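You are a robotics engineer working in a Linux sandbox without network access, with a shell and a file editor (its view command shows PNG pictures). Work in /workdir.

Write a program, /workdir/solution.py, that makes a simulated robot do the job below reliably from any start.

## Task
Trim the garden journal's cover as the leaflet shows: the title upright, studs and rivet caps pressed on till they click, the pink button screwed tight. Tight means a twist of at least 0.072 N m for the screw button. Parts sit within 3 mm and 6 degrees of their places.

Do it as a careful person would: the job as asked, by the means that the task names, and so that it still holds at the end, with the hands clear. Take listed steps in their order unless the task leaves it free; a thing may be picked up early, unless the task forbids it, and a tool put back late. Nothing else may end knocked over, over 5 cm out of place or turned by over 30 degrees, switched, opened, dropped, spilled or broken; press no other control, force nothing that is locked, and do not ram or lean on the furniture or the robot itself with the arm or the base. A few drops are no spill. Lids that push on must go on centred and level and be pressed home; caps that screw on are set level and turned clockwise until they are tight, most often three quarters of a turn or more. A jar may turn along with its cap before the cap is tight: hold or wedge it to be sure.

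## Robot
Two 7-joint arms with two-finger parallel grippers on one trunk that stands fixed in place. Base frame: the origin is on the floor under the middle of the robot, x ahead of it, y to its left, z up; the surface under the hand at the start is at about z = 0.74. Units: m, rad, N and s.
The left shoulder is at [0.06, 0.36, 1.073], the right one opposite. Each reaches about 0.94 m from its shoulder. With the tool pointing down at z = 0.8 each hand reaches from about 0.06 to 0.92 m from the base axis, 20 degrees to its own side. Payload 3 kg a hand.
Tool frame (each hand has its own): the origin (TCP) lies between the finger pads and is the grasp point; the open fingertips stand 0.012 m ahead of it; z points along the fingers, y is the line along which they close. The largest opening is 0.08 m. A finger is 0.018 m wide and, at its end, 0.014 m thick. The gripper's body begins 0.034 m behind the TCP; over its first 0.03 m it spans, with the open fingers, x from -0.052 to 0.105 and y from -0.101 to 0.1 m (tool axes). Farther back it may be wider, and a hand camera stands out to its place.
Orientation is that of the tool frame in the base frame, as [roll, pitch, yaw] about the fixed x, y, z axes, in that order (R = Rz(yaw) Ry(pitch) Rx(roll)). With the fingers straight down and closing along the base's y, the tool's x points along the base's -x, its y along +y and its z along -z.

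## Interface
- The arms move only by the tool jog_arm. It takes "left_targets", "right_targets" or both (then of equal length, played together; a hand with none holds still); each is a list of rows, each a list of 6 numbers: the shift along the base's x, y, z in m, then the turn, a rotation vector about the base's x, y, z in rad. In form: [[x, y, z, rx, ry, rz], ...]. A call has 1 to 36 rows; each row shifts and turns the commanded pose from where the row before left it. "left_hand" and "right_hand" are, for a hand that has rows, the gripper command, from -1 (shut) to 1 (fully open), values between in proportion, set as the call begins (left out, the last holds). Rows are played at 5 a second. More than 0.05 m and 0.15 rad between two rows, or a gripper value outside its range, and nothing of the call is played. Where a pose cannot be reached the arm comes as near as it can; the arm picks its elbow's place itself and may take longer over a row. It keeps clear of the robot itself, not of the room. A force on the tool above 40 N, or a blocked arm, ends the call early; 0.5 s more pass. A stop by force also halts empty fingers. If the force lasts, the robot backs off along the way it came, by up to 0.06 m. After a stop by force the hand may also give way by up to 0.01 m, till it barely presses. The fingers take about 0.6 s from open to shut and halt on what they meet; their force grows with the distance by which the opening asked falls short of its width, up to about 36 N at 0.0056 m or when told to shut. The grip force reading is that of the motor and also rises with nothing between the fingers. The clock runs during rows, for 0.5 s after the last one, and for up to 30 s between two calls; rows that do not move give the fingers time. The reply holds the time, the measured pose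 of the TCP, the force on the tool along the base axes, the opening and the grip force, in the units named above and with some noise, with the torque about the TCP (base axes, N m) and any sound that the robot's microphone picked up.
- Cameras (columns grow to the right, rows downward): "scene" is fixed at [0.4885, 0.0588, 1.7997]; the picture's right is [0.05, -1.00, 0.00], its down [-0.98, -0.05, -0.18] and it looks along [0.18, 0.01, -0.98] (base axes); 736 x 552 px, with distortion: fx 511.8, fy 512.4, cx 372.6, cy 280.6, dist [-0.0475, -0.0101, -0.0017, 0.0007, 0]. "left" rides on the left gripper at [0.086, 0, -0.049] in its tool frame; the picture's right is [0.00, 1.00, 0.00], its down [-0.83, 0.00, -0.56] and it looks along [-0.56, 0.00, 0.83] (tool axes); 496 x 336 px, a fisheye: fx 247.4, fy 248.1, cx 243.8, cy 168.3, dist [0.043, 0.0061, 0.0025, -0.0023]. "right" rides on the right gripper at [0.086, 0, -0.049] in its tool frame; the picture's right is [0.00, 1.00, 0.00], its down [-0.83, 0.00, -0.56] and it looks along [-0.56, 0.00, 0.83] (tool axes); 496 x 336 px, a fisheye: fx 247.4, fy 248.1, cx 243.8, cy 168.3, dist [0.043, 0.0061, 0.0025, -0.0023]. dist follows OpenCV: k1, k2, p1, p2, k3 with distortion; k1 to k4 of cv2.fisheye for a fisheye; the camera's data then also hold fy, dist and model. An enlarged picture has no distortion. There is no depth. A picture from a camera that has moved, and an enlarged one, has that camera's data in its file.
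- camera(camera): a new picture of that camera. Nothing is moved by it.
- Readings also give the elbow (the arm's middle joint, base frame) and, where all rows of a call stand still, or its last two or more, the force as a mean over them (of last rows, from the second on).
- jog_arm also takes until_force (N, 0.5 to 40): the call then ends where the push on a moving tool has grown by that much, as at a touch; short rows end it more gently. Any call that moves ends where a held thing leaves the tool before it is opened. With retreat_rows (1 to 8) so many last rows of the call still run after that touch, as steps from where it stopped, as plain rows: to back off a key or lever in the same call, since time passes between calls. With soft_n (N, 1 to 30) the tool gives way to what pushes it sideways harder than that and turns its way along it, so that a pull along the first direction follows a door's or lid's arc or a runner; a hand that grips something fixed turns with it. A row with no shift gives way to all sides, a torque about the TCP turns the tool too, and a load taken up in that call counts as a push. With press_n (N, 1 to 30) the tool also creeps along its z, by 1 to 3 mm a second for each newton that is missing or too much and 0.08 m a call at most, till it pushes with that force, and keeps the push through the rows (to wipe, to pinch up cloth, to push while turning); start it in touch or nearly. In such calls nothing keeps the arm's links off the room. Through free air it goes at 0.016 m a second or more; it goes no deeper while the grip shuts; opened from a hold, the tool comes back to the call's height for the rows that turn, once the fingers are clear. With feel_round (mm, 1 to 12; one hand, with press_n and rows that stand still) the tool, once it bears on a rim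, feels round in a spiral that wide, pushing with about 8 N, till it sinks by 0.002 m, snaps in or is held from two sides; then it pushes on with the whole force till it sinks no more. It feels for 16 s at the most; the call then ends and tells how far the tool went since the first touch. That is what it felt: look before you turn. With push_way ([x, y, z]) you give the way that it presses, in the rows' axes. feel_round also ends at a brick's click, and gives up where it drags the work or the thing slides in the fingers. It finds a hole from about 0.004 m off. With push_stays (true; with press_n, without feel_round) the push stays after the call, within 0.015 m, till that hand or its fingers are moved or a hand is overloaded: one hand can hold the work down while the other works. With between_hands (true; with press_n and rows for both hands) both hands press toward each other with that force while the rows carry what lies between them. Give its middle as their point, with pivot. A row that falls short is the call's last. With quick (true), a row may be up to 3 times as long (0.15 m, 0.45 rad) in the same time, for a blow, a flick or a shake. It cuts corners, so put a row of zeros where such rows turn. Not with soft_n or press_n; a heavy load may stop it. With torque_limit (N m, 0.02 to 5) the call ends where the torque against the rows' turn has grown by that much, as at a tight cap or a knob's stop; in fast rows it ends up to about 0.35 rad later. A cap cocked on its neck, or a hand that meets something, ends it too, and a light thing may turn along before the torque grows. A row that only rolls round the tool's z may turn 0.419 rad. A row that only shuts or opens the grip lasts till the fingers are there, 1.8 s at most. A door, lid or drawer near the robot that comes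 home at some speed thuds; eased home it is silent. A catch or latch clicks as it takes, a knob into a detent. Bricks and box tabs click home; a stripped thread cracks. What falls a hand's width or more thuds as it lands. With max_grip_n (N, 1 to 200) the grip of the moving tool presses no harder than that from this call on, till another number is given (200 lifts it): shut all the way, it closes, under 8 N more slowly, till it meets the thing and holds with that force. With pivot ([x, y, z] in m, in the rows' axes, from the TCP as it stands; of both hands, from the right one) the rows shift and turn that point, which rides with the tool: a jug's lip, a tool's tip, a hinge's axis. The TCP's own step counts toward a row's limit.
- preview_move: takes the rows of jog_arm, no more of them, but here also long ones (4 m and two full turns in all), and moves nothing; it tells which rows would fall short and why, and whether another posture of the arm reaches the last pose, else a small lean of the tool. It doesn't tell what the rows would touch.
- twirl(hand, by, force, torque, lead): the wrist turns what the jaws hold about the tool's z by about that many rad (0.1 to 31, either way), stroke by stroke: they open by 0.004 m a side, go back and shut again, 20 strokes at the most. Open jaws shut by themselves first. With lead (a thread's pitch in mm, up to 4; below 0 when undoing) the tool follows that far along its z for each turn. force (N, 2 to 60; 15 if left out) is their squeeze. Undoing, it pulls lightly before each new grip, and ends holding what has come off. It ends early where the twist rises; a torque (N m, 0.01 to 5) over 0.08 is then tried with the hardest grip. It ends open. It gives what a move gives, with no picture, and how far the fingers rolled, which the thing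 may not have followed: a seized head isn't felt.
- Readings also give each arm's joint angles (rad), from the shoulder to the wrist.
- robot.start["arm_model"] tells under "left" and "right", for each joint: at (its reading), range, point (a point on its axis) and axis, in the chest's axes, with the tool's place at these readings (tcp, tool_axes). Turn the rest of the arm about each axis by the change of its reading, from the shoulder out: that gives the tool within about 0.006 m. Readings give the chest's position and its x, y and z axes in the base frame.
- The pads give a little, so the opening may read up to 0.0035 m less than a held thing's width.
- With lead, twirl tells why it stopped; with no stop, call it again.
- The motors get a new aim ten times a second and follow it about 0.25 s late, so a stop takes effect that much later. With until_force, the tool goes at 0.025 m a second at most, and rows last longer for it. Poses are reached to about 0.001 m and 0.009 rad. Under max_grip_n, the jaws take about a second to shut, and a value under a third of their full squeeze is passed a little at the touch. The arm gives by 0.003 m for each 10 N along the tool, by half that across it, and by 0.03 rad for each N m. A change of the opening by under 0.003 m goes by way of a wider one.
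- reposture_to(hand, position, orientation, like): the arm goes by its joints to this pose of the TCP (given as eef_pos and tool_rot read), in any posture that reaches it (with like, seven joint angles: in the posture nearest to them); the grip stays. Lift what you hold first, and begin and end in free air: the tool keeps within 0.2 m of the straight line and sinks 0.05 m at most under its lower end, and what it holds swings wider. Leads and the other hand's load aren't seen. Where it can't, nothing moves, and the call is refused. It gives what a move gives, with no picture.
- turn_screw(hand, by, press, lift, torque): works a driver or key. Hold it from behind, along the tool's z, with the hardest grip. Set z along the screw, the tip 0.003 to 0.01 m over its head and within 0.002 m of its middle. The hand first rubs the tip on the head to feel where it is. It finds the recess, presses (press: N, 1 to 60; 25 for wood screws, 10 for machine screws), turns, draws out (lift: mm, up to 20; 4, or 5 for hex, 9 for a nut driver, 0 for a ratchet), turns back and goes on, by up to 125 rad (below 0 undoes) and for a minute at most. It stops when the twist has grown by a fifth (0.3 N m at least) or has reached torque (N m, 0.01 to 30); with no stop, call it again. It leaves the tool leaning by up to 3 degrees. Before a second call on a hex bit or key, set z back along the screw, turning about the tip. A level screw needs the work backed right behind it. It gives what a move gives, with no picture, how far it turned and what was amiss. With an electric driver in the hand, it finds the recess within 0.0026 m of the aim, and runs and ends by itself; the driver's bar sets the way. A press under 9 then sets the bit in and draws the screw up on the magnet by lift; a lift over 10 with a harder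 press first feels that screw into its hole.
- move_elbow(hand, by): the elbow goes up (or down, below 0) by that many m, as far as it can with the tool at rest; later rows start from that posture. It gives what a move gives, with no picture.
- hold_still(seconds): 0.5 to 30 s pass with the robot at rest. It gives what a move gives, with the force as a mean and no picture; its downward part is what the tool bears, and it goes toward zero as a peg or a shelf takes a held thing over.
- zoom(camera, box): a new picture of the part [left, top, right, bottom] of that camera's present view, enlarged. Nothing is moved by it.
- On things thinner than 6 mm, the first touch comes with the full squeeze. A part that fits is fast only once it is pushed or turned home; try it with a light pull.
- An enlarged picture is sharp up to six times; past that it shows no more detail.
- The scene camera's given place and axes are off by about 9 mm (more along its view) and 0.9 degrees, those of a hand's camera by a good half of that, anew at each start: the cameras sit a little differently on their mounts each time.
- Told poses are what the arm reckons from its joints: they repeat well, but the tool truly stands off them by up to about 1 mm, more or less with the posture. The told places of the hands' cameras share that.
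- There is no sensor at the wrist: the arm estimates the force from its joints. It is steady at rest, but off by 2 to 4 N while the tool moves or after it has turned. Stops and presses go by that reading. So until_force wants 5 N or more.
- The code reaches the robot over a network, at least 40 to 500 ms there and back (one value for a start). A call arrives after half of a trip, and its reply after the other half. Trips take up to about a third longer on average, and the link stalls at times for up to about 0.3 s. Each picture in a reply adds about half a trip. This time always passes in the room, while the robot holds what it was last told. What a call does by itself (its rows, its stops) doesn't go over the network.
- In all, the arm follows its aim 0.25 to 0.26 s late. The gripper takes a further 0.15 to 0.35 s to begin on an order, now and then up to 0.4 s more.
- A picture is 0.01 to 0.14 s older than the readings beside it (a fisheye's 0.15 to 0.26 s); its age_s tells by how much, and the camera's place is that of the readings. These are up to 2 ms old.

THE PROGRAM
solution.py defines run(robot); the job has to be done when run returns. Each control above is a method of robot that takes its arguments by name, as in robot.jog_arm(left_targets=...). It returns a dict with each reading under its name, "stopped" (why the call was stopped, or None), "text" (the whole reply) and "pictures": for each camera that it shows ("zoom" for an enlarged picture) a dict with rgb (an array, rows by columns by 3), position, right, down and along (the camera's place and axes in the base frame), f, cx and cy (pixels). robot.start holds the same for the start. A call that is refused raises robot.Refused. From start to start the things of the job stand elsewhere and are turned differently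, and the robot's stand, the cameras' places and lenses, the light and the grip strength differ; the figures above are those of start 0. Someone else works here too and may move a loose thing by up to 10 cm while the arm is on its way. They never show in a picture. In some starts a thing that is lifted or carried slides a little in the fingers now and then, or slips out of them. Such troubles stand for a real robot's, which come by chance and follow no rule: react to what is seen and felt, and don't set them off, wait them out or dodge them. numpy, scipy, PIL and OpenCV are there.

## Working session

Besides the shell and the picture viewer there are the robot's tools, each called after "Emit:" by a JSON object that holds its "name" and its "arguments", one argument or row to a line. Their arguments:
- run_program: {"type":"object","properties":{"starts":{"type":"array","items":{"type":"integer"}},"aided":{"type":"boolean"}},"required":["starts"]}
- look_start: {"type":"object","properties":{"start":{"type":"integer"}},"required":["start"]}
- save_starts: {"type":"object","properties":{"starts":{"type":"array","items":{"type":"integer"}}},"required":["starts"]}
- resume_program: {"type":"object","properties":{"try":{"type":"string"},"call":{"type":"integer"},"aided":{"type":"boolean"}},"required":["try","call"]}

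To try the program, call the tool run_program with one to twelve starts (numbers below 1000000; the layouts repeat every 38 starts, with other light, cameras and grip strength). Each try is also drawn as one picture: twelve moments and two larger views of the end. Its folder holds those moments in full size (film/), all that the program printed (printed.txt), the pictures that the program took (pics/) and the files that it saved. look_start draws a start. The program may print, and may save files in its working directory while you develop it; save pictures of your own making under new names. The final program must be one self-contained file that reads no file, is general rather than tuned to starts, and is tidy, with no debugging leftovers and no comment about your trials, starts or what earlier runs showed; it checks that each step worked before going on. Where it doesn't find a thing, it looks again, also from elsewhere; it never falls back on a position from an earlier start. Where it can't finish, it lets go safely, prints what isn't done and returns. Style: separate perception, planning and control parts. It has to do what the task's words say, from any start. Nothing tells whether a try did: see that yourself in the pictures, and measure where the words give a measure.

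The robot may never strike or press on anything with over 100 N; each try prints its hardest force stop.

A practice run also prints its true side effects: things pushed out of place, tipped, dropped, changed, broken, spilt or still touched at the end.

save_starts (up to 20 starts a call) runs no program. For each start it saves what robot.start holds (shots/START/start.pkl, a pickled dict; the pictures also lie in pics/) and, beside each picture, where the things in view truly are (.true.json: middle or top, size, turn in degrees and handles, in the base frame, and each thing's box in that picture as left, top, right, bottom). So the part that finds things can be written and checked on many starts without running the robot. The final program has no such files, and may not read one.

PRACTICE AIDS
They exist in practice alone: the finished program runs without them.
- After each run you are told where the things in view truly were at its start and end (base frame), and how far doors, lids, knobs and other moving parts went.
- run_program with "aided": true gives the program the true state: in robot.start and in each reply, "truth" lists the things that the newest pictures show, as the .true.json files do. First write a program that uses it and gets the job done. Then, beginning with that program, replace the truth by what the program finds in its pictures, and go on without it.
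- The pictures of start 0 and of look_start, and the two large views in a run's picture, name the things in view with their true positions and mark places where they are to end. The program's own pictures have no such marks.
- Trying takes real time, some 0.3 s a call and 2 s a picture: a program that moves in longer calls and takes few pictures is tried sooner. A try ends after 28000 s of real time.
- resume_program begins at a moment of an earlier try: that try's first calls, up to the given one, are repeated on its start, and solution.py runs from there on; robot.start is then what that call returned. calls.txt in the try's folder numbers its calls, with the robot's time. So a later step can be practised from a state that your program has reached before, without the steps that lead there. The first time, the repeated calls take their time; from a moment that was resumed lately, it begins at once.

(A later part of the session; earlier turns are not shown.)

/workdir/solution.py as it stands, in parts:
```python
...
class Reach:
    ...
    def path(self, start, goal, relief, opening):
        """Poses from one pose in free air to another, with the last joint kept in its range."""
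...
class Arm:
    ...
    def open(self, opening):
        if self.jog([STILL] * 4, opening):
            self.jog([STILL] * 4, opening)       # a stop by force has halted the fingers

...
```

View /workdir/dev/all040_33.png

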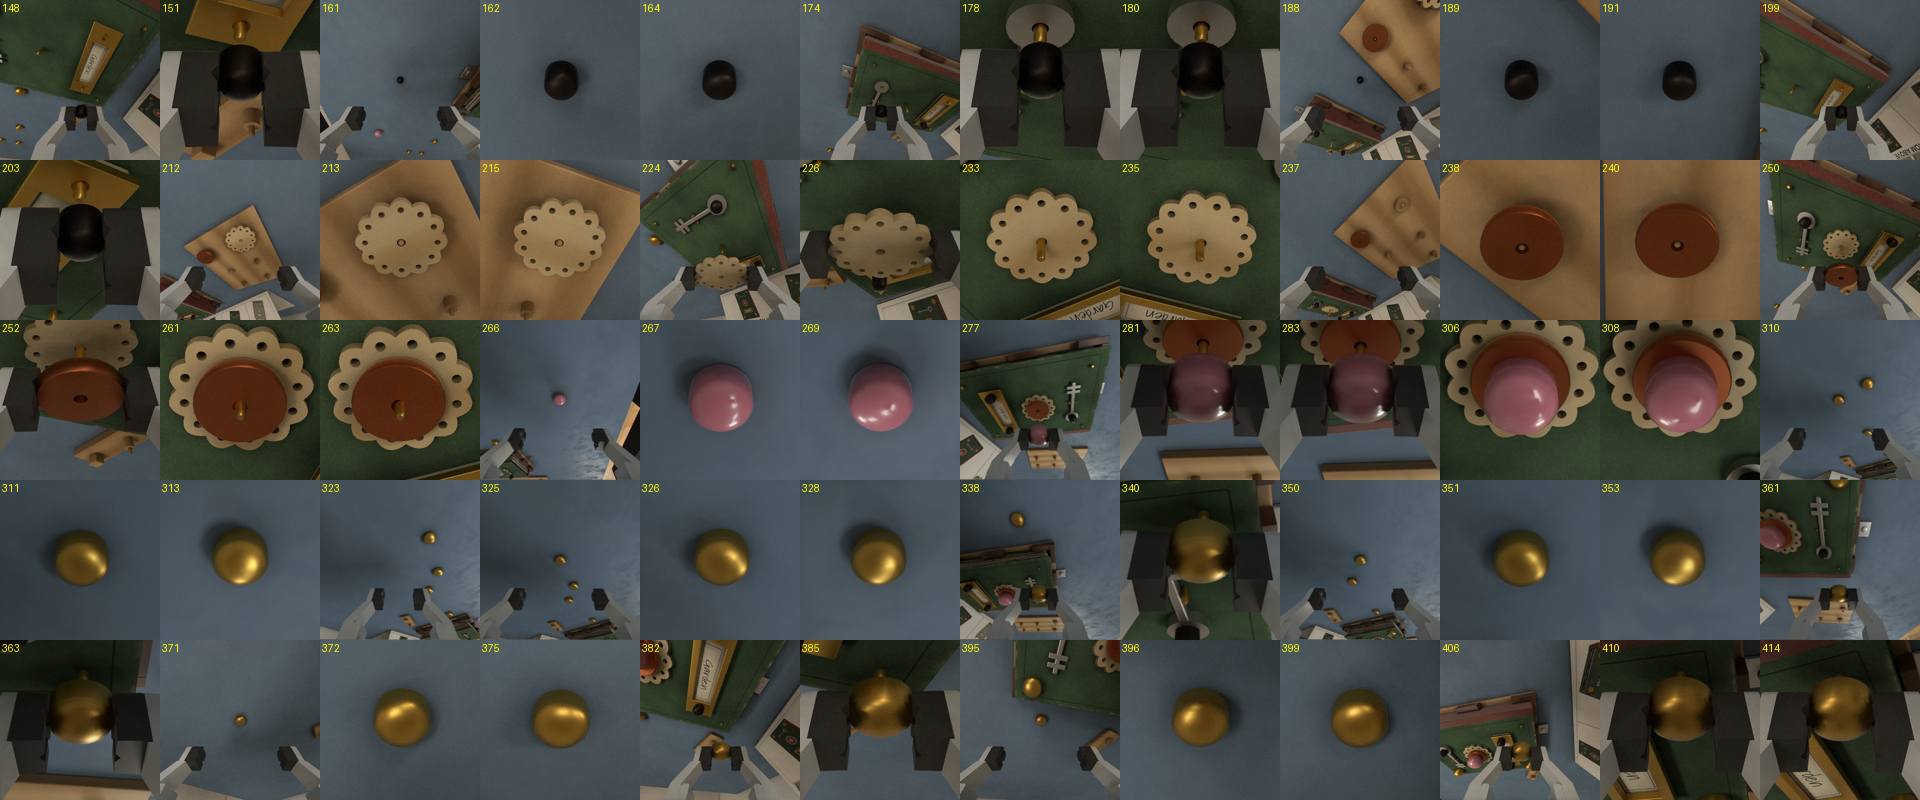

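Emit:
{"name": "run_program", "arguments": {
  "starts": [380,381,382,383,384,385,386,387,388,389,390,391]
}}

```text
start 380: the program ran to its end; ended at 933 s after 363 calls; force stops 0; side effects: none; picture: runs/041_start380/film.png
truly, at the start (base frame, m): title card middle [0.811, 0.305, 0.758], turned -91.0 degrees; label frame middle [0.746, 0.307, 0.759], turned -91.0 degrees; lace rosette middle [0.675, 0.343, 0.759], turned -91.0 degrees; copper bezel middle [0.673, 0.26, 0.76], turned -91.0 degrees; key charm middle [0.789, -0.154, 0.759], turned -104.0 degrees; corner stud middle [0.855, -0.237, 0.746], turned -89.0 degrees; corner stud middle [0.57, -0.045, 0.746], turned -159.0 degrees; corner stud middle [0.59, 0.145, 0.746], turned -32.0 degrees; corner stud middle [0.774, -0.347, 0.746], turned 62.0 degrees; rivet cap middle [0.639, -0.264, 0.745], turned 177.0 degrees; rivet cap middle [0.688, -0.268, 0.745], turned 158.0 degrees; rivet cap middle [0.874, 0.162, 0.745], turned 74.0 degrees; screw button middle [0.71, -0.16, 0.748], turned 102.0 degrees; peg board middle [0.739, 0.307, 0.751], turned -91.0 degrees; charm rest middle [0.789, -0.153, 0.751], turned -104.0 degrees; garden journal middle [0.74, 0.05, 0.774], turned -90.0 degrees
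truly, at the end (base frame, m): title card middle [0.789, 0.046, 0.783], turned -90.0 degrees; label frame middle [0.789, 0.046, 0.787], turned -90.0 degrees; lace rosette middle [0.73, 0.045, 0.784], turned -60.0 degrees; copper bezel middle [0.73, 0.046, 0.789], turned -111.0 degrees; key charm middle [0.678, 0.044, 0.784], turned -89.0 degrees; corner stud middle [0.656, 0.1, 0.788], turned -29.0 degrees; corner stud middle [0.824, 0.1, 0.788], turned -70.0 degrees; corner stud middle [0.824, -0.008, 0.788], turned 47.0 degrees; corner stud middle [0.656, -0.008, 0.788], turned 93.0 degrees; rivet cap middle [0.789, 0.011, 0.795], turned 156.0 degrees; rivet cap middle [0.677, 0.07, 0.792], turned -171.0 degrees; rivet cap middle [0.789, 0.081, 0.795], turned -179.0 degrees; screw button middle [0.73, 0.046, 0.8], turned 125.0 degrees
The cover is trimmed: 7 caps and studs clicked, and the button took 0.11 N m.

start 381: the program ran to its end; ended at 1113 s after 409 calls; force stops 0; side effects: none; picture: runs/041_start381/film.png
truly, at the start (base frame, m): title card middle [0.672, 0.376, 0.758], turned -103.0 degrees; label frame middle [0.609, 0.39, 0.759], turned -103.0 degrees; lace rosette middle [0.547, 0.441, 0.759], turned -103.0 degrees; copper bezel middle [0.528, 0.36, 0.76], turned -103.0 degrees; key charm middle [0.655, -0.092, 0.759], turned -74.0 degrees; corner stud middle [0.48, -0.112, 0.746], turned 54.0 degrees; corner stud middle [0.765, -0.15, 0.746], turned -96.0 degrees; corner stud middle [0.566, -0.123, 0.746], turned 151.0 degrees; corner stud middle [0.773, -0.035, 0.746], turned -141.0 degrees; rivet cap middle [0.728, -0.001, 0.745], turned -158.0 degrees; rivet cap middle [0.824, -0.032, 0.745], turned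 20.0 degrees; rivet cap middle [0.489, 0.177, 0.745], turned 102.0 degrees; screw button middle [0.655, 0.021, 0.748], turned 40.0 degrees; charm rest middle [0.655, -0.092, 0.751], turned -74.0 degrees; peg board middle [0.602, 0.392, 0.751], turned -103.0 degrees; garden journal middle [0.69, 0.15, 0.774], turned -90.0 degrees
truly, at the end (base frame, m): title card middle [0.739, 0.145, 0.783], turned -91.0 degrees; label frame middle [0.739, 0.145, 0.787], turned -90.0 degrees; lace rosette middle [0.68, 0.146, 0.784], turned -90.0 degrees; copper bezel middle [0.68, 0.146, 0.789], turned -139.0 degrees; key charm middle [0.627, 0.145, 0.784], turned -90.0 degrees; corner stud middle [0.775, 0.2, 0.788], turned 62.0 degrees; corner stud middle [0.606, 0.093, 0.788], turned -76.0 degrees; corner stud middle [0.607, 0.201, 0.788], turned -179.0 degrees; corner stud middle [0.774, 0.092, 0.788], turned 179.0 degrees; rivet cap middle [0.627, 0.17, 0.792], turned -148.0 degrees; rivet cap middle [0.739, 0.181, 0.795], turned 86.0 degrees; rivet cap middle [0.739, 0.111, 0.795], turned 100.0 degrees; screw button middle [0.68, 0.146, 0.8], turned 51.0 degrees; peg board middle [0.602, 0.392, 0.751], turned -103.0 degrees
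Setback: the part did not come up with the fingers.
Setback: stopped in row 15 (left hand): the held thing left the tool; the commanded pose is now the measured one.
The cover is trimmed: 7 caps and studs clicked, and the button took 0.11 N m.

start 382: the program ran to its end; ended at 973 s after 372 calls; force stops 0; side effects: none; picture: runs/041_start382/film.png
truly, at the start (base frame, m): title card middle [0.774, 0.358, 0.758], turned -95.0 degrees; label frame middle [0.709, 0.364, 0.759], turned -95.0 degrees; lace rosette middle [0.641, 0.406, 0.759], turned -95.0 degrees; copper bezel middle [0.633, 0.323, 0.76], turned -95.0 degrees; key charm middle [0.767, -0.151, 0.759], turned -125.0 degrees; corner stud middle [0.87, -0.183, 0.746], turned 80.0 degrees; corner stud middle [0.504, 0.131, 0.746], turned -72.0 degrees; corner stud middle [0.544, -0.154, 0.746], turned 107.0 degrees; corner stud middle [0.531, 0.011, 0.746], turned 47.0 degrees; rivet cap middle [0.845, 0.097, 0.745], turned -171.0 degrees; rivet cap middle [0.613, -0.097, 0.745], turned -28.0 degrees; rivet cap middle [0.476, -0.073, 0.745], turned -22.0 degrees; screw button middle [0.672, -0.116, 0.748], turned 38.0 degrees; charm rest middle [0.768, -0.15, 0.751], turned -125.0 degrees; garden journal middle [0.69, 0.1, 0.774], turned -90.0 degrees; peg board middle [0.702, 0.365, 0.751], turned -95.0 degrees
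truly, at the end (base frame, m): title card middle [0.739, 0.096, 0.783], turned -91.0 degrees; label frame middle [0.739, 0.096, 0.787], turned -90.0 degrees; lace rosette middle [0.68, 0.095, 0.784], turned -90.0 degrees; copper bezel middle [0.68, 0.095, 0.789], turned -116.0 degrees; key charm middle [0.627, 0.094, 0.784], turned -90.0 degrees; corner stud middle [0.606, 0.15, 0.788], turned 150.0 degrees; corner stud middle [0.774, 0.042, 0.788], turned -82.0 degrees; corner stud middle [0.606, 0.042, 0.788], turned 116.0 degrees; corner stud middle [0.774, 0.15, 0.788], turned 46.0 degrees; rivet cap middle [0.739, 0.131, 0.795], turned 150.0 degrees; rivet cap middle [0.739, 0.061, 0.795], turned -16.0 degrees; rivet cap middle [0.627, 0.12, 0.792], turned -3.0 degrees; screw button middle [0.68, 0.096, 0.8], turned 42.0 degrees
The cover is trimmed: 7 caps and studs clicked, and the button took 0.11 N m.

start 383: the program ran to its end; ended at 1307 s after 448 calls; force stops 0; side effects: none; picture: runs/041_start383/film.png
truly, at the start (base frame, m): title card middle [0.855, 0.315, 0.758], turned -86.0 degrees; label frame middle [0.79, 0.311, 0.759], turned -86.0 degrees; lace rosette middle [0.716, 0.341, 0.759], turned -86.0 degrees; copper bezel middle [0.721, 0.258, 0.76], turned -86.0 degrees; key charm middle [0.755, -0.185, 0.759], turned -91.0 degrees; corner stud middle [0.507, -0.101, 0.746], turned -120.0 degrees; corner stud middle [0.852, -0.3, 0.746], turned -59.0 degrees; corner stud middle [0.539, 0.053, 0.746], turned 44.0 degrees; corner stud middle [0.773, -0.1, 0.746], turned 78.0 degrees; rivet cap middle [0.869, -0.068, 0.745], turned -56.0 degrees; rivet cap middle [0.686, -0.105, 0.745], turned 19.0 degrees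; rivet cap middle [0.814, -0.116, 0.745], turned -165.0 degrees; screw button middle [0.884, 0.044, 0.748], turned -69.0 degrees; charm rest middle [0.755, -0.184, 0.751], turned -91.0 degrees; garden journal middle [0.74, 0.1, 0.774], turned -90.0 degrees
truly, at the end (base frame, m): title card middle [0.79, 0.096, 0.783], turned -90.0 degrees; label frame middle [0.79, 0.096, 0.787], turned 90.0 degrees; lace rosette middle [0.73, 0.096, 0.784], turned -60.0 degrees; copper bezel middle [0.731, 0.096, 0.789], turned -96.0 degrees; key charm middle [0.678, 0.094, 0.784], turned -89.0 degrees; corner stud middle [0.657, 0.149, 0.788], turned -90.0 degrees; corner stud middle [0.657, 0.041, 0.788], turned 12.0 degrees; corner stud middle [0.825, 0.042, 0.788], turned 94.0 degrees; corner stud middle [0.825, 0.15, 0.788], turned 159.0 degrees; rivet cap middle [0.79, 0.061, 0.795], turned -158.0 degrees; rivet cap middle [0.79, 0.131, 0.795], turned 40.0 degrees; rivet cap middle [0.678, 0.119, 0.792], turned -105.0 degrees; screw button middle [0.731, 0.096, 0.8], turned -8.0 degrees
The cover is trimmed: 7 caps and studs clicked, and the button took 0.11 N m.

start 384: the program ran to its end; ended at 902 s after 376 calls; force stops 0; side effects: none; picture: runs/041_start384/film.png
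truly, at the start (base frame, m): title card middle [0.688, 0.295, 0.758], turned -112.0 degrees; label frame middle [0.628, 0.319, 0.759], turned -112.0 degrees; lace rosette middle [0.574, 0.378, 0.759], turned -112.0 degrees; copper bezel middle [0.543, 0.3, 0.76], turned -112.0 degrees; key charm middle [0.715, -0.142, 0.759], turned -87.0 degrees; corner stud middle [0.819, -0.253, 0.746], turned 119.0 degrees; corner stud middle [0.452, -0.037, 0.746], turned -67.0 degrees; corner stud middle [0.813, -0.064, 0.746], turned -119.0 degrees; corner stud middle [0.502, -0.09, 0.746], turned -23.0 degrees; rivet cap middle [0.766, -0.259, 0.745], turned -70.0 degrees; rivet cap middle [0.667, -0.046, 0.745], turned 19.0 degrees; rivet cap middle [0.634, -0.068, 0.745], turned -65.0 degrees; screw button middle [0.49, -0.155, 0.748], turned 176.0 degrees; peg board middle [0.621, 0.321, 0.751], turned -112.0 degrees; charm rest middle [0.715, -0.141, 0.751], turned -87.0 degrees; garden journal middle [0.69, 0.1, 0.774], turned -90.0 degrees
truly, at the end (base frame, m): title card middle [0.738, 0.095, 0.783], turned -90.0 degrees; label frame middle [0.739, 0.095, 0.787], turned -90.0 degrees; lace rosette middle [0.679, 0.095, 0.784], turned -90.0 degrees; copper bezel middle [0.68, 0.096, 0.789], turned -133.0 degrees; key charm middle [0.627, 0.094, 0.784], turned -90.0 degrees; corner stud middle [0.606, 0.041, 0.788], turned 140.0 degrees; corner stud middle [0.774, 0.149, 0.788], turned -77.0 degrees; corner stud middle [0.774, 0.041, 0.788], turned -138.0 degrees; corner stud middle [0.606, 0.149, 0.788], turned -3.0 degrees; rivet cap middle [0.627, 0.119, 0.792], turned -29.0 degrees; rivet cap middle [0.739, 0.13, 0.795], turned 39.0 degrees; rivet cap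 middle [0.739, 0.06, 0.795], turned -55.0 degrees; screw button middle [0.68, 0.095, 0.8], turned 176.0 degrees; peg board middle [0.62, 0.322, 0.751], turned -112.0 degrees
Setback: the part did not come up with the fingers.
The cover is trimmed: 7 caps and studs clicked, and the button took 0.11 N m.

start 385: the program ran to its end; ended at 895 s after 354 calls; force stops 0; side effects: none; picture: runs/041_start385/film.png
truly, at the start (base frame, m): title card middle [0.726, 0.339, 0.758], turned -78.0 degrees; label frame middle [0.662, 0.326, 0.759], turned -78.0 degrees; lace rosette middle [0.585, 0.345, 0.759], turned -78.0 degrees; copper bezel middle [0.602, 0.264, 0.76], turned -78.0 degrees; key charm middle [0.803, -0.168, 0.759], turned -111.0 degrees; corner stud middle [0.629, -0.1, 0.746], turned -110.0 degrees; corner stud middle [0.471, -0.091, 0.746], turned -52.0 degrees; corner stud middle [0.672, -0.317, 0.746], turned -68.0 degrees; corner stud middle [0.824, -0.248, 0.746], turned 8.0 degrees; rivet cap middle [0.721, -0.259, 0.745], turned 64.0 degrees; rivet cap middle [0.734, -0.087, 0.745], turned -49.0 degrees; rivet cap middle [0.657, -0.03, 0.745], turned 53.0 degrees; screw button middle [0.677, -0.071, 0.748], turned 67.0 degrees; peg board middle [0.655, 0.324, 0.751], turned -78.0 degrees; garden journal middle [0.74, 0.1, 0.774], turned -90.0 degrees; charm rest middle [0.804, -0.167, 0.751], turned -111.0 degrees
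truly, at the end (base frame, m): title card middle [0.79, 0.097, 0.783], turned -90.0 degrees; label frame middle [0.79, 0.096, 0.787], turned -90.0 degrees; lace rosette middle [0.73, 0.096, 0.784], turned -60.0 degrees; copper bezel middle [0.731, 0.097, 0.789], turned -89.0 degrees; key charm middle [0.677, 0.095, 0.784], turned -90.0 degrees; corner stud middle [0.825, 0.151, 0.788], turned -40.0 degrees; corner stud middle [0.825, 0.043, 0.788], turned 7.0 degrees; corner stud middle [0.657, 0.043, 0.788], turned -38.0 degrees; corner stud middle [0.657, 0.151, 0.788], turned 48.0 degrees; rivet cap middle [0.678, 0.121, 0.792], turned 105.0 degrees; rivet cap middle [0.79, 0.132, 0.795], turned -70.0 degrees; rivet cap middle [0.79, 0.062, 0.795], turned 72.0 degrees; screw button middle [0.731, 0.097, 0.8], turned 69.0 degrees; peg board middle [0.655, 0.324, 0.751], turned -78.0 degrees
The cover is trimmed: 7 caps and studs clicked, and the button took 0.11 N m.

start 386: the program ran to its end; ended at 1049 s after 377 calls; force stops 0; side effects: none; picture: runs/041_start386/film.png
truly, at the start (base frame, m): title card middle [0.864, 0.433, 0.758], turned -82.0 degrees; label frame middle [0.8, 0.424, 0.759], turned -82.0 degrees; lace rosette middle [0.724, 0.448, 0.759], turned -82.0 degrees; copper bezel middle [0.736, 0.366, 0.76], turned -82.0 degrees; key charm middle [0.691, -0.009, 0.759], turned -61.0 degrees; corner stud middle [0.7, -0.108, 0.746], turned 79.0 degrees; corner stud middle [0.801, 0.031, 0.746], turned 47.0 degrees; corner stud middle [0.504, -0.075, 0.746], turned -29.0 degrees; corner stud middle [0.815, -0.219, 0.746], turned 44.0 degrees; rivet cap middle [0.675, 0.075, 0.745], turned 14.0 degrees;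 rivet cap middle [0.697, -0.222, 0.745], turned 171.0 degrees; rivet cap middle [0.635, -0.126, 0.745], turned 76.0 degrees; screw button middle [0.597, 0.017, 0.748], turned 92.0 degrees; charm rest middle [0.691, -0.009, 0.751], turned -61.0 degrees; peg board middle [0.793, 0.423, 0.751], turned -82.0 degrees
truly, at the end (base frame, m): title card middle [0.789, 0.195, 0.783], turned -90.0 degrees; label frame middle [0.788, 0.195, 0.787], turned -90.0 degrees; lace rosette middle [0.73, 0.195, 0.784], turned -60.0 degrees; copper bezel middle [0.73, 0.195, 0.789], turned -103.0 degrees; key charm middle [0.677, 0.194, 0.784], turned -91.0 degrees; corner stud middle [0.656, 0.25, 0.788], turned 59.0 degrees; corner stud middle [0.824, 0.142, 0.788], turned 18.0 degrees; corner stud middle [0.824, 0.25, 0.788], turned 50.0 degrees; corner stud middle [0.656, 0.142, 0.788], turned 74.0 degrees; rivet cap middle [0.789, 0.231, 0.795], turned 33.0 degrees; rivet cap middle [0.677, 0.22, 0.792], turned -148.0 degrees; rivet cap middle [0.789, 0.161, 0.795], turned 106.0 degrees; screw button middle [0.73, 0.196, 0.8], turned 101.0 degrees
Setback: stopped in row 4 (left hand): the held thing left the tool; the commanded pose is now the measured one.
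The cover is trimmed: 7 caps and studs clicked, and the button took 0.11 N m.

start 387: the program ran to its end; ended at 1023 s after 373 calls; force stops 0; side effects: none; picture: runs/041_start387/film.png
truly, at the start (base frame, m): title card middle [0.795, 0.372, 0.758], turned -91.0 degrees; label frame middle [0.73, 0.373, 0.759], turned -91.0 degrees; lace rosette middle [0.658, 0.409, 0.759], turned -91.0 degrees; copper bezel middle [0.657, 0.326, 0.76], turned -91.0 degrees; key charm middle [0.768, -0.015, 0.759], turned -91.0 degrees; corner stud middle [0.566, -0.178, 0.746], turned 161.0 degrees; corner stud middle [0.707, 0.26, 0.746], turned -92.0 degrees; corner stud middle [0.691, -0.118, 0.746], turned 101.0 degrees; corner stud middle [0.828, -0.059, 0.746], turned -11.0 degrees; rivet cap middle [0.819, -0.014, 0.745], turned -175.0 degrees; rivet cap middle [0.505, -0.119, 0.745], turned -117.0 degrees; rivet cap middle [0.536, 0.105, 0.745], turned 51.0 degrees; screw button middle [0.65, -0.081, 0.748], turned 170.0 degrees; peg board middle [0.722, 0.373, 0.751], turned -91.0 degrees; charm rest middle [0.768, -0.015, 0.751], turned -91.0 degrees; garden journal middle [0.69, 0.15, 0.774], turned -90.0 degrees
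truly, at the end (base frame, m): title card middle [0.739, 0.145, 0.783], turned -90.0 degrees; label frame middle [0.739, 0.145, 0.787], turned -90.0 degrees; lace rosette middle [0.68, 0.146, 0.784], turned -91.0 degrees; copper bezel middle [0.68, 0.145, 0.789], turned -103.0 degrees; key charm middle [0.627, 0.144, 0.784], turned -90.0 degrees; corner stud middle [0.606, 0.092, 0.788], turned 171.0 degrees; corner stud middle [0.774, 0.199, 0.788], turned -22.0 degrees; corner stud middle [0.606, 0.2, 0.788], turned 141.0 degrees; corner stud middle [0.774, 0.091, 0.788], turned -20.0 degrees; rivet cap middle [0.627, 0.17, 0.792], turned -104.0 degrees; rivet cap middle [0.739, 0.18, 0.795], turned -85.0 degrees; rivet cap middle [0.739, 0.11, 0.795], turned 31.0 degrees; screw button middle [0.68, 0.146, 0.8], turned 176.0 degrees
The cover is trimmed: 7 caps and studs clicked, and the button took 0.11 N m.

start 388: the program ran to its end; ended at 903 s after 358 calls; force stops 0; side effects: none; picture: runs/041_start388/film.png
truly, at the start (base frame, m): title card middle [0.789, 0.309, 0.758], turned -76.0 degrees; label frame middle [0.726, 0.293, 0.759], turned -76.0 degrees; lace rosette middle [0.648, 0.31, 0.759], turned -76.0 degrees; copper bezel middle [0.668, 0.229, 0.76], turned -76.0 degrees; key charm middle [0.772, -0.161, 0.759], turned -105.0 degrees; corner stud middle [0.592, -0.126, 0.746], turned 74.0 degrees; corner stud middle [0.455, -0.309, 0.746], turned -106.0 degrees; corner stud middle [0.643, -0.203, 0.746], turned -166.0 degrees; corner stud middle [0.834, -0.163, 0.746], turned 141.0 degrees; rivet cap middle [0.769, -0.246, 0.745], turned -50.0 degrees; rivet cap middle [0.812, -0.238, 0.745], turned -69.0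 degrees; rivet cap middle [0.469, -0.239, 0.745], turned 88.0 degrees; screw button middle [0.635, -0.264, 0.748], turned 18.0 degrees; garden journal middle [0.69, 0.0, 0.774], turned -90.0 degrees; peg board middle [0.719, 0.292, 0.751], turned -76.0 degrees
truly, at the end (base frame, m): title card middle [0.74, -0.005, 0.783], turned -89.0 degrees; label frame middle [0.74, -0.005, 0.787], turned -90.0 degrees; lace rosette middle [0.681, -0.004, 0.784], turned -60.0 degrees; copper bezel middle [0.681, -0.005, 0.789], turned -86.0 degrees; key charm middle [0.628, -0.006, 0.784], turned -90.0 degrees; corner stud middle [0.774, 0.05, 0.788], turned 64.0 degrees; corner stud middle [0.607, -0.058, 0.788], turned -85.0 degrees; corner stud middle [0.775, -0.058, 0.788], turned -126.0 degrees; corner stud middle [0.606, 0.05, 0.788], turned -148.0 degrees; rivet cap middle [0.74, -0.039, 0.795], turned -31.0 degrees; rivet cap middle [0.627, 0.02, 0.792], turned -39.0 degrees; rivet cap middle [0.739, 0.031, 0.795], turned 99.0 degrees; screw button middle [0.681, -0.004, 0.8], turned 39.0 degrees
The cover is trimmed: 7 caps and studs clicked, and the button took 0.11 N m.

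start 389: the program ran to its end; ended at 147 s after 65 calls; force stops 0; side effects: none; picture: runs/041_start389/film.png
truly, at the start (base frame, m): title card middle [0.731, 0.343, 0.758], turned -90.0 degrees; label frame middle [0.666, 0.343, 0.759], turned -90.0 degrees; lace rosette middle [0.594, 0.379, 0.759], turned -90.0 degrees; copper bezel middle [0.594, 0.296, 0.76], turned -90.0 degrees; key charm middle [0.634, -0.12, 0.759], turned -115.0 degrees; corner stud middle [0.621, 0.232, 0.746], turned -157.0 degrees; corner stud middle [0.515, 0.101, 0.746], turned -36.0 degrees; corner stud middle [0.691, -0.032, 0.746], turned 38.0 degrees; corner stud middle [0.774, -0.022, 0.746], turned -130.0 degrees; rivet cap middle [0.73, -0.096, 0.745], turned -179.0 degrees; rivet cap middle [0.794, -0.092, 0.745], turned -25.0 degrees; rivet cap middle [0.591, -0.041, 0.745], turned 101.0 degrees; screw button middle [0.825, -0.136, 0.748], turned -120.0 degrees; charm rest middle [0.634, -0.119, 0.751], turned -115.0 degrees; peg board middle [0.659, 0.343, 0.751], turned -90.0 degrees; garden journal middle [0.69, 0.1, 0.774], turned -90.0 degrees
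truly, at the end (base frame, m): title card middle [0.731, 0.343, 0.758], turned -90.0 degrees; label frame middle [0.666, 0.343, 0.759], turned -90.0 degrees; lace rosette middle [0.594, 0.379, 0.759], turned -90.0 degrees; copper bezel middle [0.594, 0.296, 0.76], turned -90.0 degrees; key charm middle [0.634, -0.12, 0.759], turned -115.0 degrees; corner stud middle [0.621, 0.232, 0.746], turned -157.0 degrees; corner stud middle [0.515, 0.101, 0.746], turned -36.0 degrees; corner stud middle [0.691, -0.032, 0.746], turned 38.0 degrees; corner stud middle [0.774, -0.022, 0.746], turned -130.0 degrees; rivet cap middle [0.73, -0.096, 0.745], turned -179.0 degrees; rivet cap middle [0.794, -0.092, 0.745], turned -25.0 degrees; rivet cap middle [0.591, -0.041, 0.745], turned 101.0 degrees; screw button middle [0.825, -0.136, 0.748], turned -120.0 degrees; peg board middle [0.659, 0.343, 0.751], turned -90.0 degrees
Stopped: the right camera does not find the journal's posts.
Not done: title card (label, spine side and label, open side); label frame (label, spine side and label, open side); key charm (key); rivet cap (label, spine side); rivet cap (label, open side); rivet cap (key); lace rosette (screw); copper bezel (screw); screw button (screw); corner stud (head, spine side); corner stud (head, open side); corner stud (foot, spine side); corner stud (foot, open side)

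start 390: the program ran to its end; ended at 877 s after 356 calls; force stops 0; side effects: none; picture: runs/041_start390/film.png
truly, at the start (base frame, m): title card middle [0.804, 0.412, 0.758], turned -74.0 degrees; label frame middle [0.742, 0.395, 0.759], turned -74.0 degrees; lace rosette middle [0.663, 0.409, 0.759], turned -74.0 degrees; copper bezel middle [0.685, 0.329, 0.76], turned -74.0 degrees; key charm middle [0.642, -0.124, 0.759], turned -118.0 degrees; corner stud middle [0.81, 0.017, 0.746], turned 25.0 degrees; corner stud middle [0.523, -0.043, 0.746], turned -159.0 degrees; corner stud middle [0.726, 0.021, 0.746], turned 154.0 degrees; corner stud middle [0.573, -0.163, 0.746], turned 171.0 degrees; rivet cap middle [0.625, -0.201, 0.745], turned 87.0 degrees; rivet cap middle [0.827, -0.077, 0.745], turned -62.0 degrees; rivet cap middle [0.477, -0.234, 0.745], turned -166.0 degrees; screw button middle [0.394, -0.144, 0.748], turned 49.0 degrees; charm rest middle [0.642, -0.124, 0.751], turned -118.0 degrees; garden journal middle [0.69, 0.15, 0.774], turned -90.0 degrees; peg board middle [0.735, 0.393, 0.751], turned -74.0 degrees
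truly, at the end (base frame, m): title card middle [0.739, 0.146, 0.783], turned -90.0 degrees; label frame middle [0.74, 0.147, 0.787], turned -90.0 degrees; lace rosette middle [0.681, 0.146, 0.784], turned -60.0 degrees; copper bezel middle [0.681, 0.146, 0.789], turned -95.0 degrees; key charm middle [0.627, 0.145, 0.784], turned -90.0 degrees; corner stud middle [0.775, 0.093, 0.788], turned -15.0 degrees; corner stud middle [0.606, 0.2, 0.788], turned -129.0 degrees; corner stud middle [0.774, 0.201, 0.788], turned 123.0 degrees; corner stud middle [0.607, 0.092, 0.788], turned -178.0 degrees; rivet cap middle [0.739, 0.182, 0.795], turned 78.0 degrees; rivet cap middle [0.74, 0.112, 0.795], turned -40.0 degrees; rivet cap middle [0.627, 0.17, 0.792], turned -96.0 degrees; screw button middle [0.68, 0.147, 0.8], turned 79.0 degrees
The cover is trimmed: 7 caps and studs clicked, and the button took 0.11 N m.

start 391: the program ran to its end; ended at 1046 s after 418 calls; force stops 0; side effects: none; picture: runs/041_start391/film.png
truly, at the start (base frame, m): title card middle [0.671, 0.279, 0.758], turned -56.0 degrees; label frame middle [0.617, 0.243, 0.759], turned -56.0 degrees; lace rosette middle [0.537, 0.232, 0.759], turned -56.0 degrees; copper bezel middle [0.584, 0.163, 0.76], turned -56.0 degrees; key charm middle [0.748, -0.256, 0.759], turned -119.0 degrees; corner stud middle [0.585, -0.32, 0.746], turned -116.0 degrees; corner stud middle [0.606, -0.185, 0.746], turned -25.0 degrees; corner stud middle [0.689, -0.162, 0.746], turned 76.0 degrees; corner stud middle [0.628, -0.121, 0.746], turned 71.0 degrees; rivet cap middle [0.831, 0.043, 0.745], turned 29.0 degrees; rivet cap middle [0.78, -0.119, 0.745], turned 174.0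 degrees; rivet cap middle [0.637, -0.347, 0.745], turned -140.0 degrees; screw button middle [0.846, -0.361, 0.748], turned -16.0 degrees; peg board middle [0.61, 0.239, 0.751], turned -56.0 degrees; charm rest middle [0.749, -0.255, 0.751], turned -119.0 degrees; garden journal middle [0.69, 0.0, 0.774], turned -90.0 degrees
truly, at the end (base frame, m): title card middle [0.74, -0.005, 0.783], turned -90.0 degrees; label frame middle [0.74, -0.005, 0.787], turned -90.0 degrees; lace rosette middle [0.681, -0.006, 0.784], turned -30.0 degrees; copper bezel middle [0.68, -0.005, 0.789], turned -67.0 degrees; key charm middle [0.627, -0.006, 0.784], turned -90.0 degrees; corner stud middle [0.607, -0.059, 0.788], turned -96.0 degrees; corner stud middle [0.607, 0.049, 0.788], turned -5.0 degrees; corner stud middle [0.775, -0.059, 0.788], turned 116.0 degrees; corner stud middle [0.775, 0.049, 0.788], turned 51.0 degrees; rivet cap middle [0.74, 0.03, 0.795], turned -44.0 degrees; rivet cap middle [0.74, -0.04, 0.795], turned -176.0 degrees; rivet cap middle [0.628, 0.019, 0.792], turned -93.0 degrees; screw button middle [0.681, -0.005, 0.8], turned 41.0 degrees
Setback: stopped in row 9 (right hand): the held thing left the tool; the commanded pose is now the measured one.
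Setback: the part is not where it was seen.
The cover is trimmed: 7 caps and studs clicked, and the button took 0.11 N m.
```

```bash
cd /workdir; ls src dev; grep -n "does not find the journal" -B60 -A25 solution.py; python3 - <<'E'
from PIL import Image, ImageDraw
import glob,os
fs=sorted(glob.glob(f'runs/041_start389/pics/*zoom.png'))
n=len(fs); cols=8; rows=(n+cols-1)//cols
M=Image.new('RGB',(cols*240,rows*240))
for i,f in enumerate(fs):
    im=Image.open(f).convert('RGB').resize((240,240)); ImageDraw.Draw(im).text((2,2),os.path.basename(f)[:3],fill=(255,255,0))
    M.paste(im,((i%cols)*240,(i//cols)*240))
M.save(f'dev/all041_389.png')
E
```

```text
dev:
all040_33.png
all040_36.png
base.py
cal.pkl
cal0.pkl
cl.py
drop.py
drops.py
e1.py
e10.py
e11.py
e12.py
e13.py
e2.py
e3.py
e4.py
e5.py
e6.py
e7.py
e8.py
e9.py
ed.py
end040.png
flip.py
geo.py
gs.py
inks.npy
last040.png
ld.py
many.py
marg2.py
margins.py
mont.py
p1.py
p2.py
p3.py
p4.py
p5.py
p6.py
p7.py
p8.py
p9.py
replay.py
rp.py
s1.py
s10.py
s2.py
s3.py
s4.py
s5.py
s6.py
s7.py
s8.py
s9.py
same.py
seq.py
slip040.png
sm.py
sol.py
spot.pkl
t.sh
t1.py
t10.py
t11.py
t2.py
t3.py
t4.py
t5.py
t6.py
t7.py
t8.py
t9.py
trace.py
u1.py
u10.py
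u2.py
u3.py
u4.py
u5.py
u6.py
u7.py
u8.py
u9.py
unpress.py
unused.py
v1.py
v2.py
v3.py
v4.py
w1.py
w2.py
w3.py
w4.py
w5.py
w6.py
w7.py
w8.py
x1.py
x2.py
x3.py
x4.py
x5.py
x6.py
x7.py

src:
10_model.py
20_view.py
22_journal.py
24_scene.py
30_plan.py
40_control.py
50_job.py
1772-    def overlook(self, point, swing=0.0, distance=0.33):
1773-        """A wide view from well above a point."""
1774-        arm = self.arm
1775-        self.travel(viewpoint(arm.reach, arm.camera.mount, np.array(point), self.relief(),
1776-                              arm.reach.heading(point) + swing * arm.reach.side, 0.4, distance), FULL_OPENING)
1777-        return arm.look()
1778-
1779-    def close_views(self, thing, yaw):
1780-        """Go to one viewpoint of a thing after another. Yields whether enough of them have been visited."""
1781-        arm = self.arm
1782-        tools = list(islice(close_viewpoints(arm.reach, arm.camera.mount, thing.centre,
1783-                                             self.scene.relief(pick=thing), yaw, self.carry_height), 3))
1784-        for tool in tools:
1785-            self.travel(tool, FULL_OPENING)
1786-            yield tool is not tools[0] or len(tools) == 1
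1787-
1788-    def look_at(self, thing, margin=12 * MM):
1789-        """A close view of a thing. Where the journal may hide some of a knob, its cover is left out."""
1790-        cover = self.scene.cover
1791-        screens = [self.arm.tool.inward(cover)] if thing.kind.is_knob and thing.middle[2] < cover[0, 2] - 0.02 else []
1792-        return self.arm.look(thing.centre, np.linalg.norm(thing.corners - thing.centre, axis=1).max() + margin, screens)
1793-
1794-    # ------------------------------------------------------------ learning the table
1795-
1796-    def survey(self):
1797-        """Look over the table with both hands, calibrate their cameras and find everything."""
1798-        views = []
1799-        self.use(self.arms[1])
1800-        for arm in self.arms:
1801-            self.use(arm)
1802-            overviews = [self.overlook((x, 0.05 + arm.reach.side * y, TABLE_GUESS))
1803-                         for x, y in ((0.55, 0.26), (0.76, 0.28), (0.72, 0))]
1804-            tones = np.concatenate([view.tones[view.clear > 0] for view in overviews])
1805-            arm.camera.table_tones = np.median(tones, axis=0)
1806-            views += overviews + self.calibrate(overviews)
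1807-        self.scene.leaflet = find_leaflet(views, self.scene.table)
1808-        self.scene.scan(views, (*HOLDERS, *PLATES, *KNOBS))
1809-        self.scene.note_holders()
1810-
1811-    def calibrate(self, overviews):
1812-        """Calibrate the working arm's camera. Returns the views of the journal that it took for that."""
1813-        arm = self.arm
1814-        for attempt in range(4):
1815-            journal = self.scene.journal if self.journals else find_journal(overviews, TABLE_GUESS)
1816-            if journal is None:
1817-                overviews = [self.overlook((0.6 + 0.05 * attempt, y, TABLE_GUESS), -0.4 * attempt)
1818-                             for y in (0.3, 0.1, -0.1)]
1819-                continue
1820-            self.scene = Scene(journal, find_leaflet(overviews, TABLE_GUESS))
1821-            views = []
1822-            for swing, lean in ((-2.3, 0.3), (-1.2, 0.0), (1.1, 0.0), (0.0, 0.1)):
1823-                yaw = arm.reach.heading(journal.at) + (swing + 0.15 * attempt) * arm.reach.side
1824-                tool = viewpoint(arm.reach, arm.camera.mount, journal.at, self.relief(), yaw, lean, 0.21)
1825-                self.travel(tool, FULL_OPENING)
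1826-                views.append(arm.look(journal.outward(COVER_MIDDLE), 0.12))
1827-            self.travel(arm.tool.moved([-0.15, 0.03 * attempt * arm.reach.side, 0]), 30 * MM)
1828-            journal = calibrate(arm.look(arm.tool.outward(PAD_MIDDLE), 36 * MM), views, journal)
1829-            if journal:
1830-                self.journals[arm] = self.scene.journal = journal
1831-                return views
1832:        raise Setback(f"the {arm.side} camera does not find the journal's posts")
1833-
1834-    def search(self, kind, near):
1835-        """Look for a missing part, first where it was last known and then all over the table."""
1836-        scene = self.scene
1837-        spots = sorted(level_grid((0.45, -0.4), (0.86, 0.51), scene.table, 0.2).reshape(-1, 3),
1838-                       key=lambda point: flat_distance(point, near))
1839-        near = np.array([*np.clip(near[:2], (0.45, -0.5), (0.86, 0.5)), scene.table])
1840-        views, mistaken = [], []
1841-        for point, swing in [(near, 0), (near, -2.4), *product(spots, [0]), *product(spots, [-2.4])]:
1842-            if self.arm.reach.side * point[1] < -0.15:
1843-                self.use(next(arm for arm in self.arms if arm is not self.arm))
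1844-            views.append(self.overlook(point, swing, 0.27))
1845-            scene.follow_holders(views[-1])
1846-            scene.scan(views[-1:], KNOBS)
1847-            hunches = scene.hunches(views, kind, near) if len(views) == 2 else ()
1848-            for guess in (*scene.strays(views[-1], kind), *hunches):
1849-                if scene.lacks(kind) and not nearest(mistaken, guess.middle, 5 * MM):
1850-                    if not self.examine(guess, self.arm.reach.yaw(self.arm.tool)):
1851-                        mistaken.append(guess)
1852-            if not scene.lacks(kind):
1853-                return
1854-
1855-    def find(self, kind):
1856-        """The loose parts of a kind; any that are missing are looked for."""
1857-        if self.scene.lacks(kind):
```

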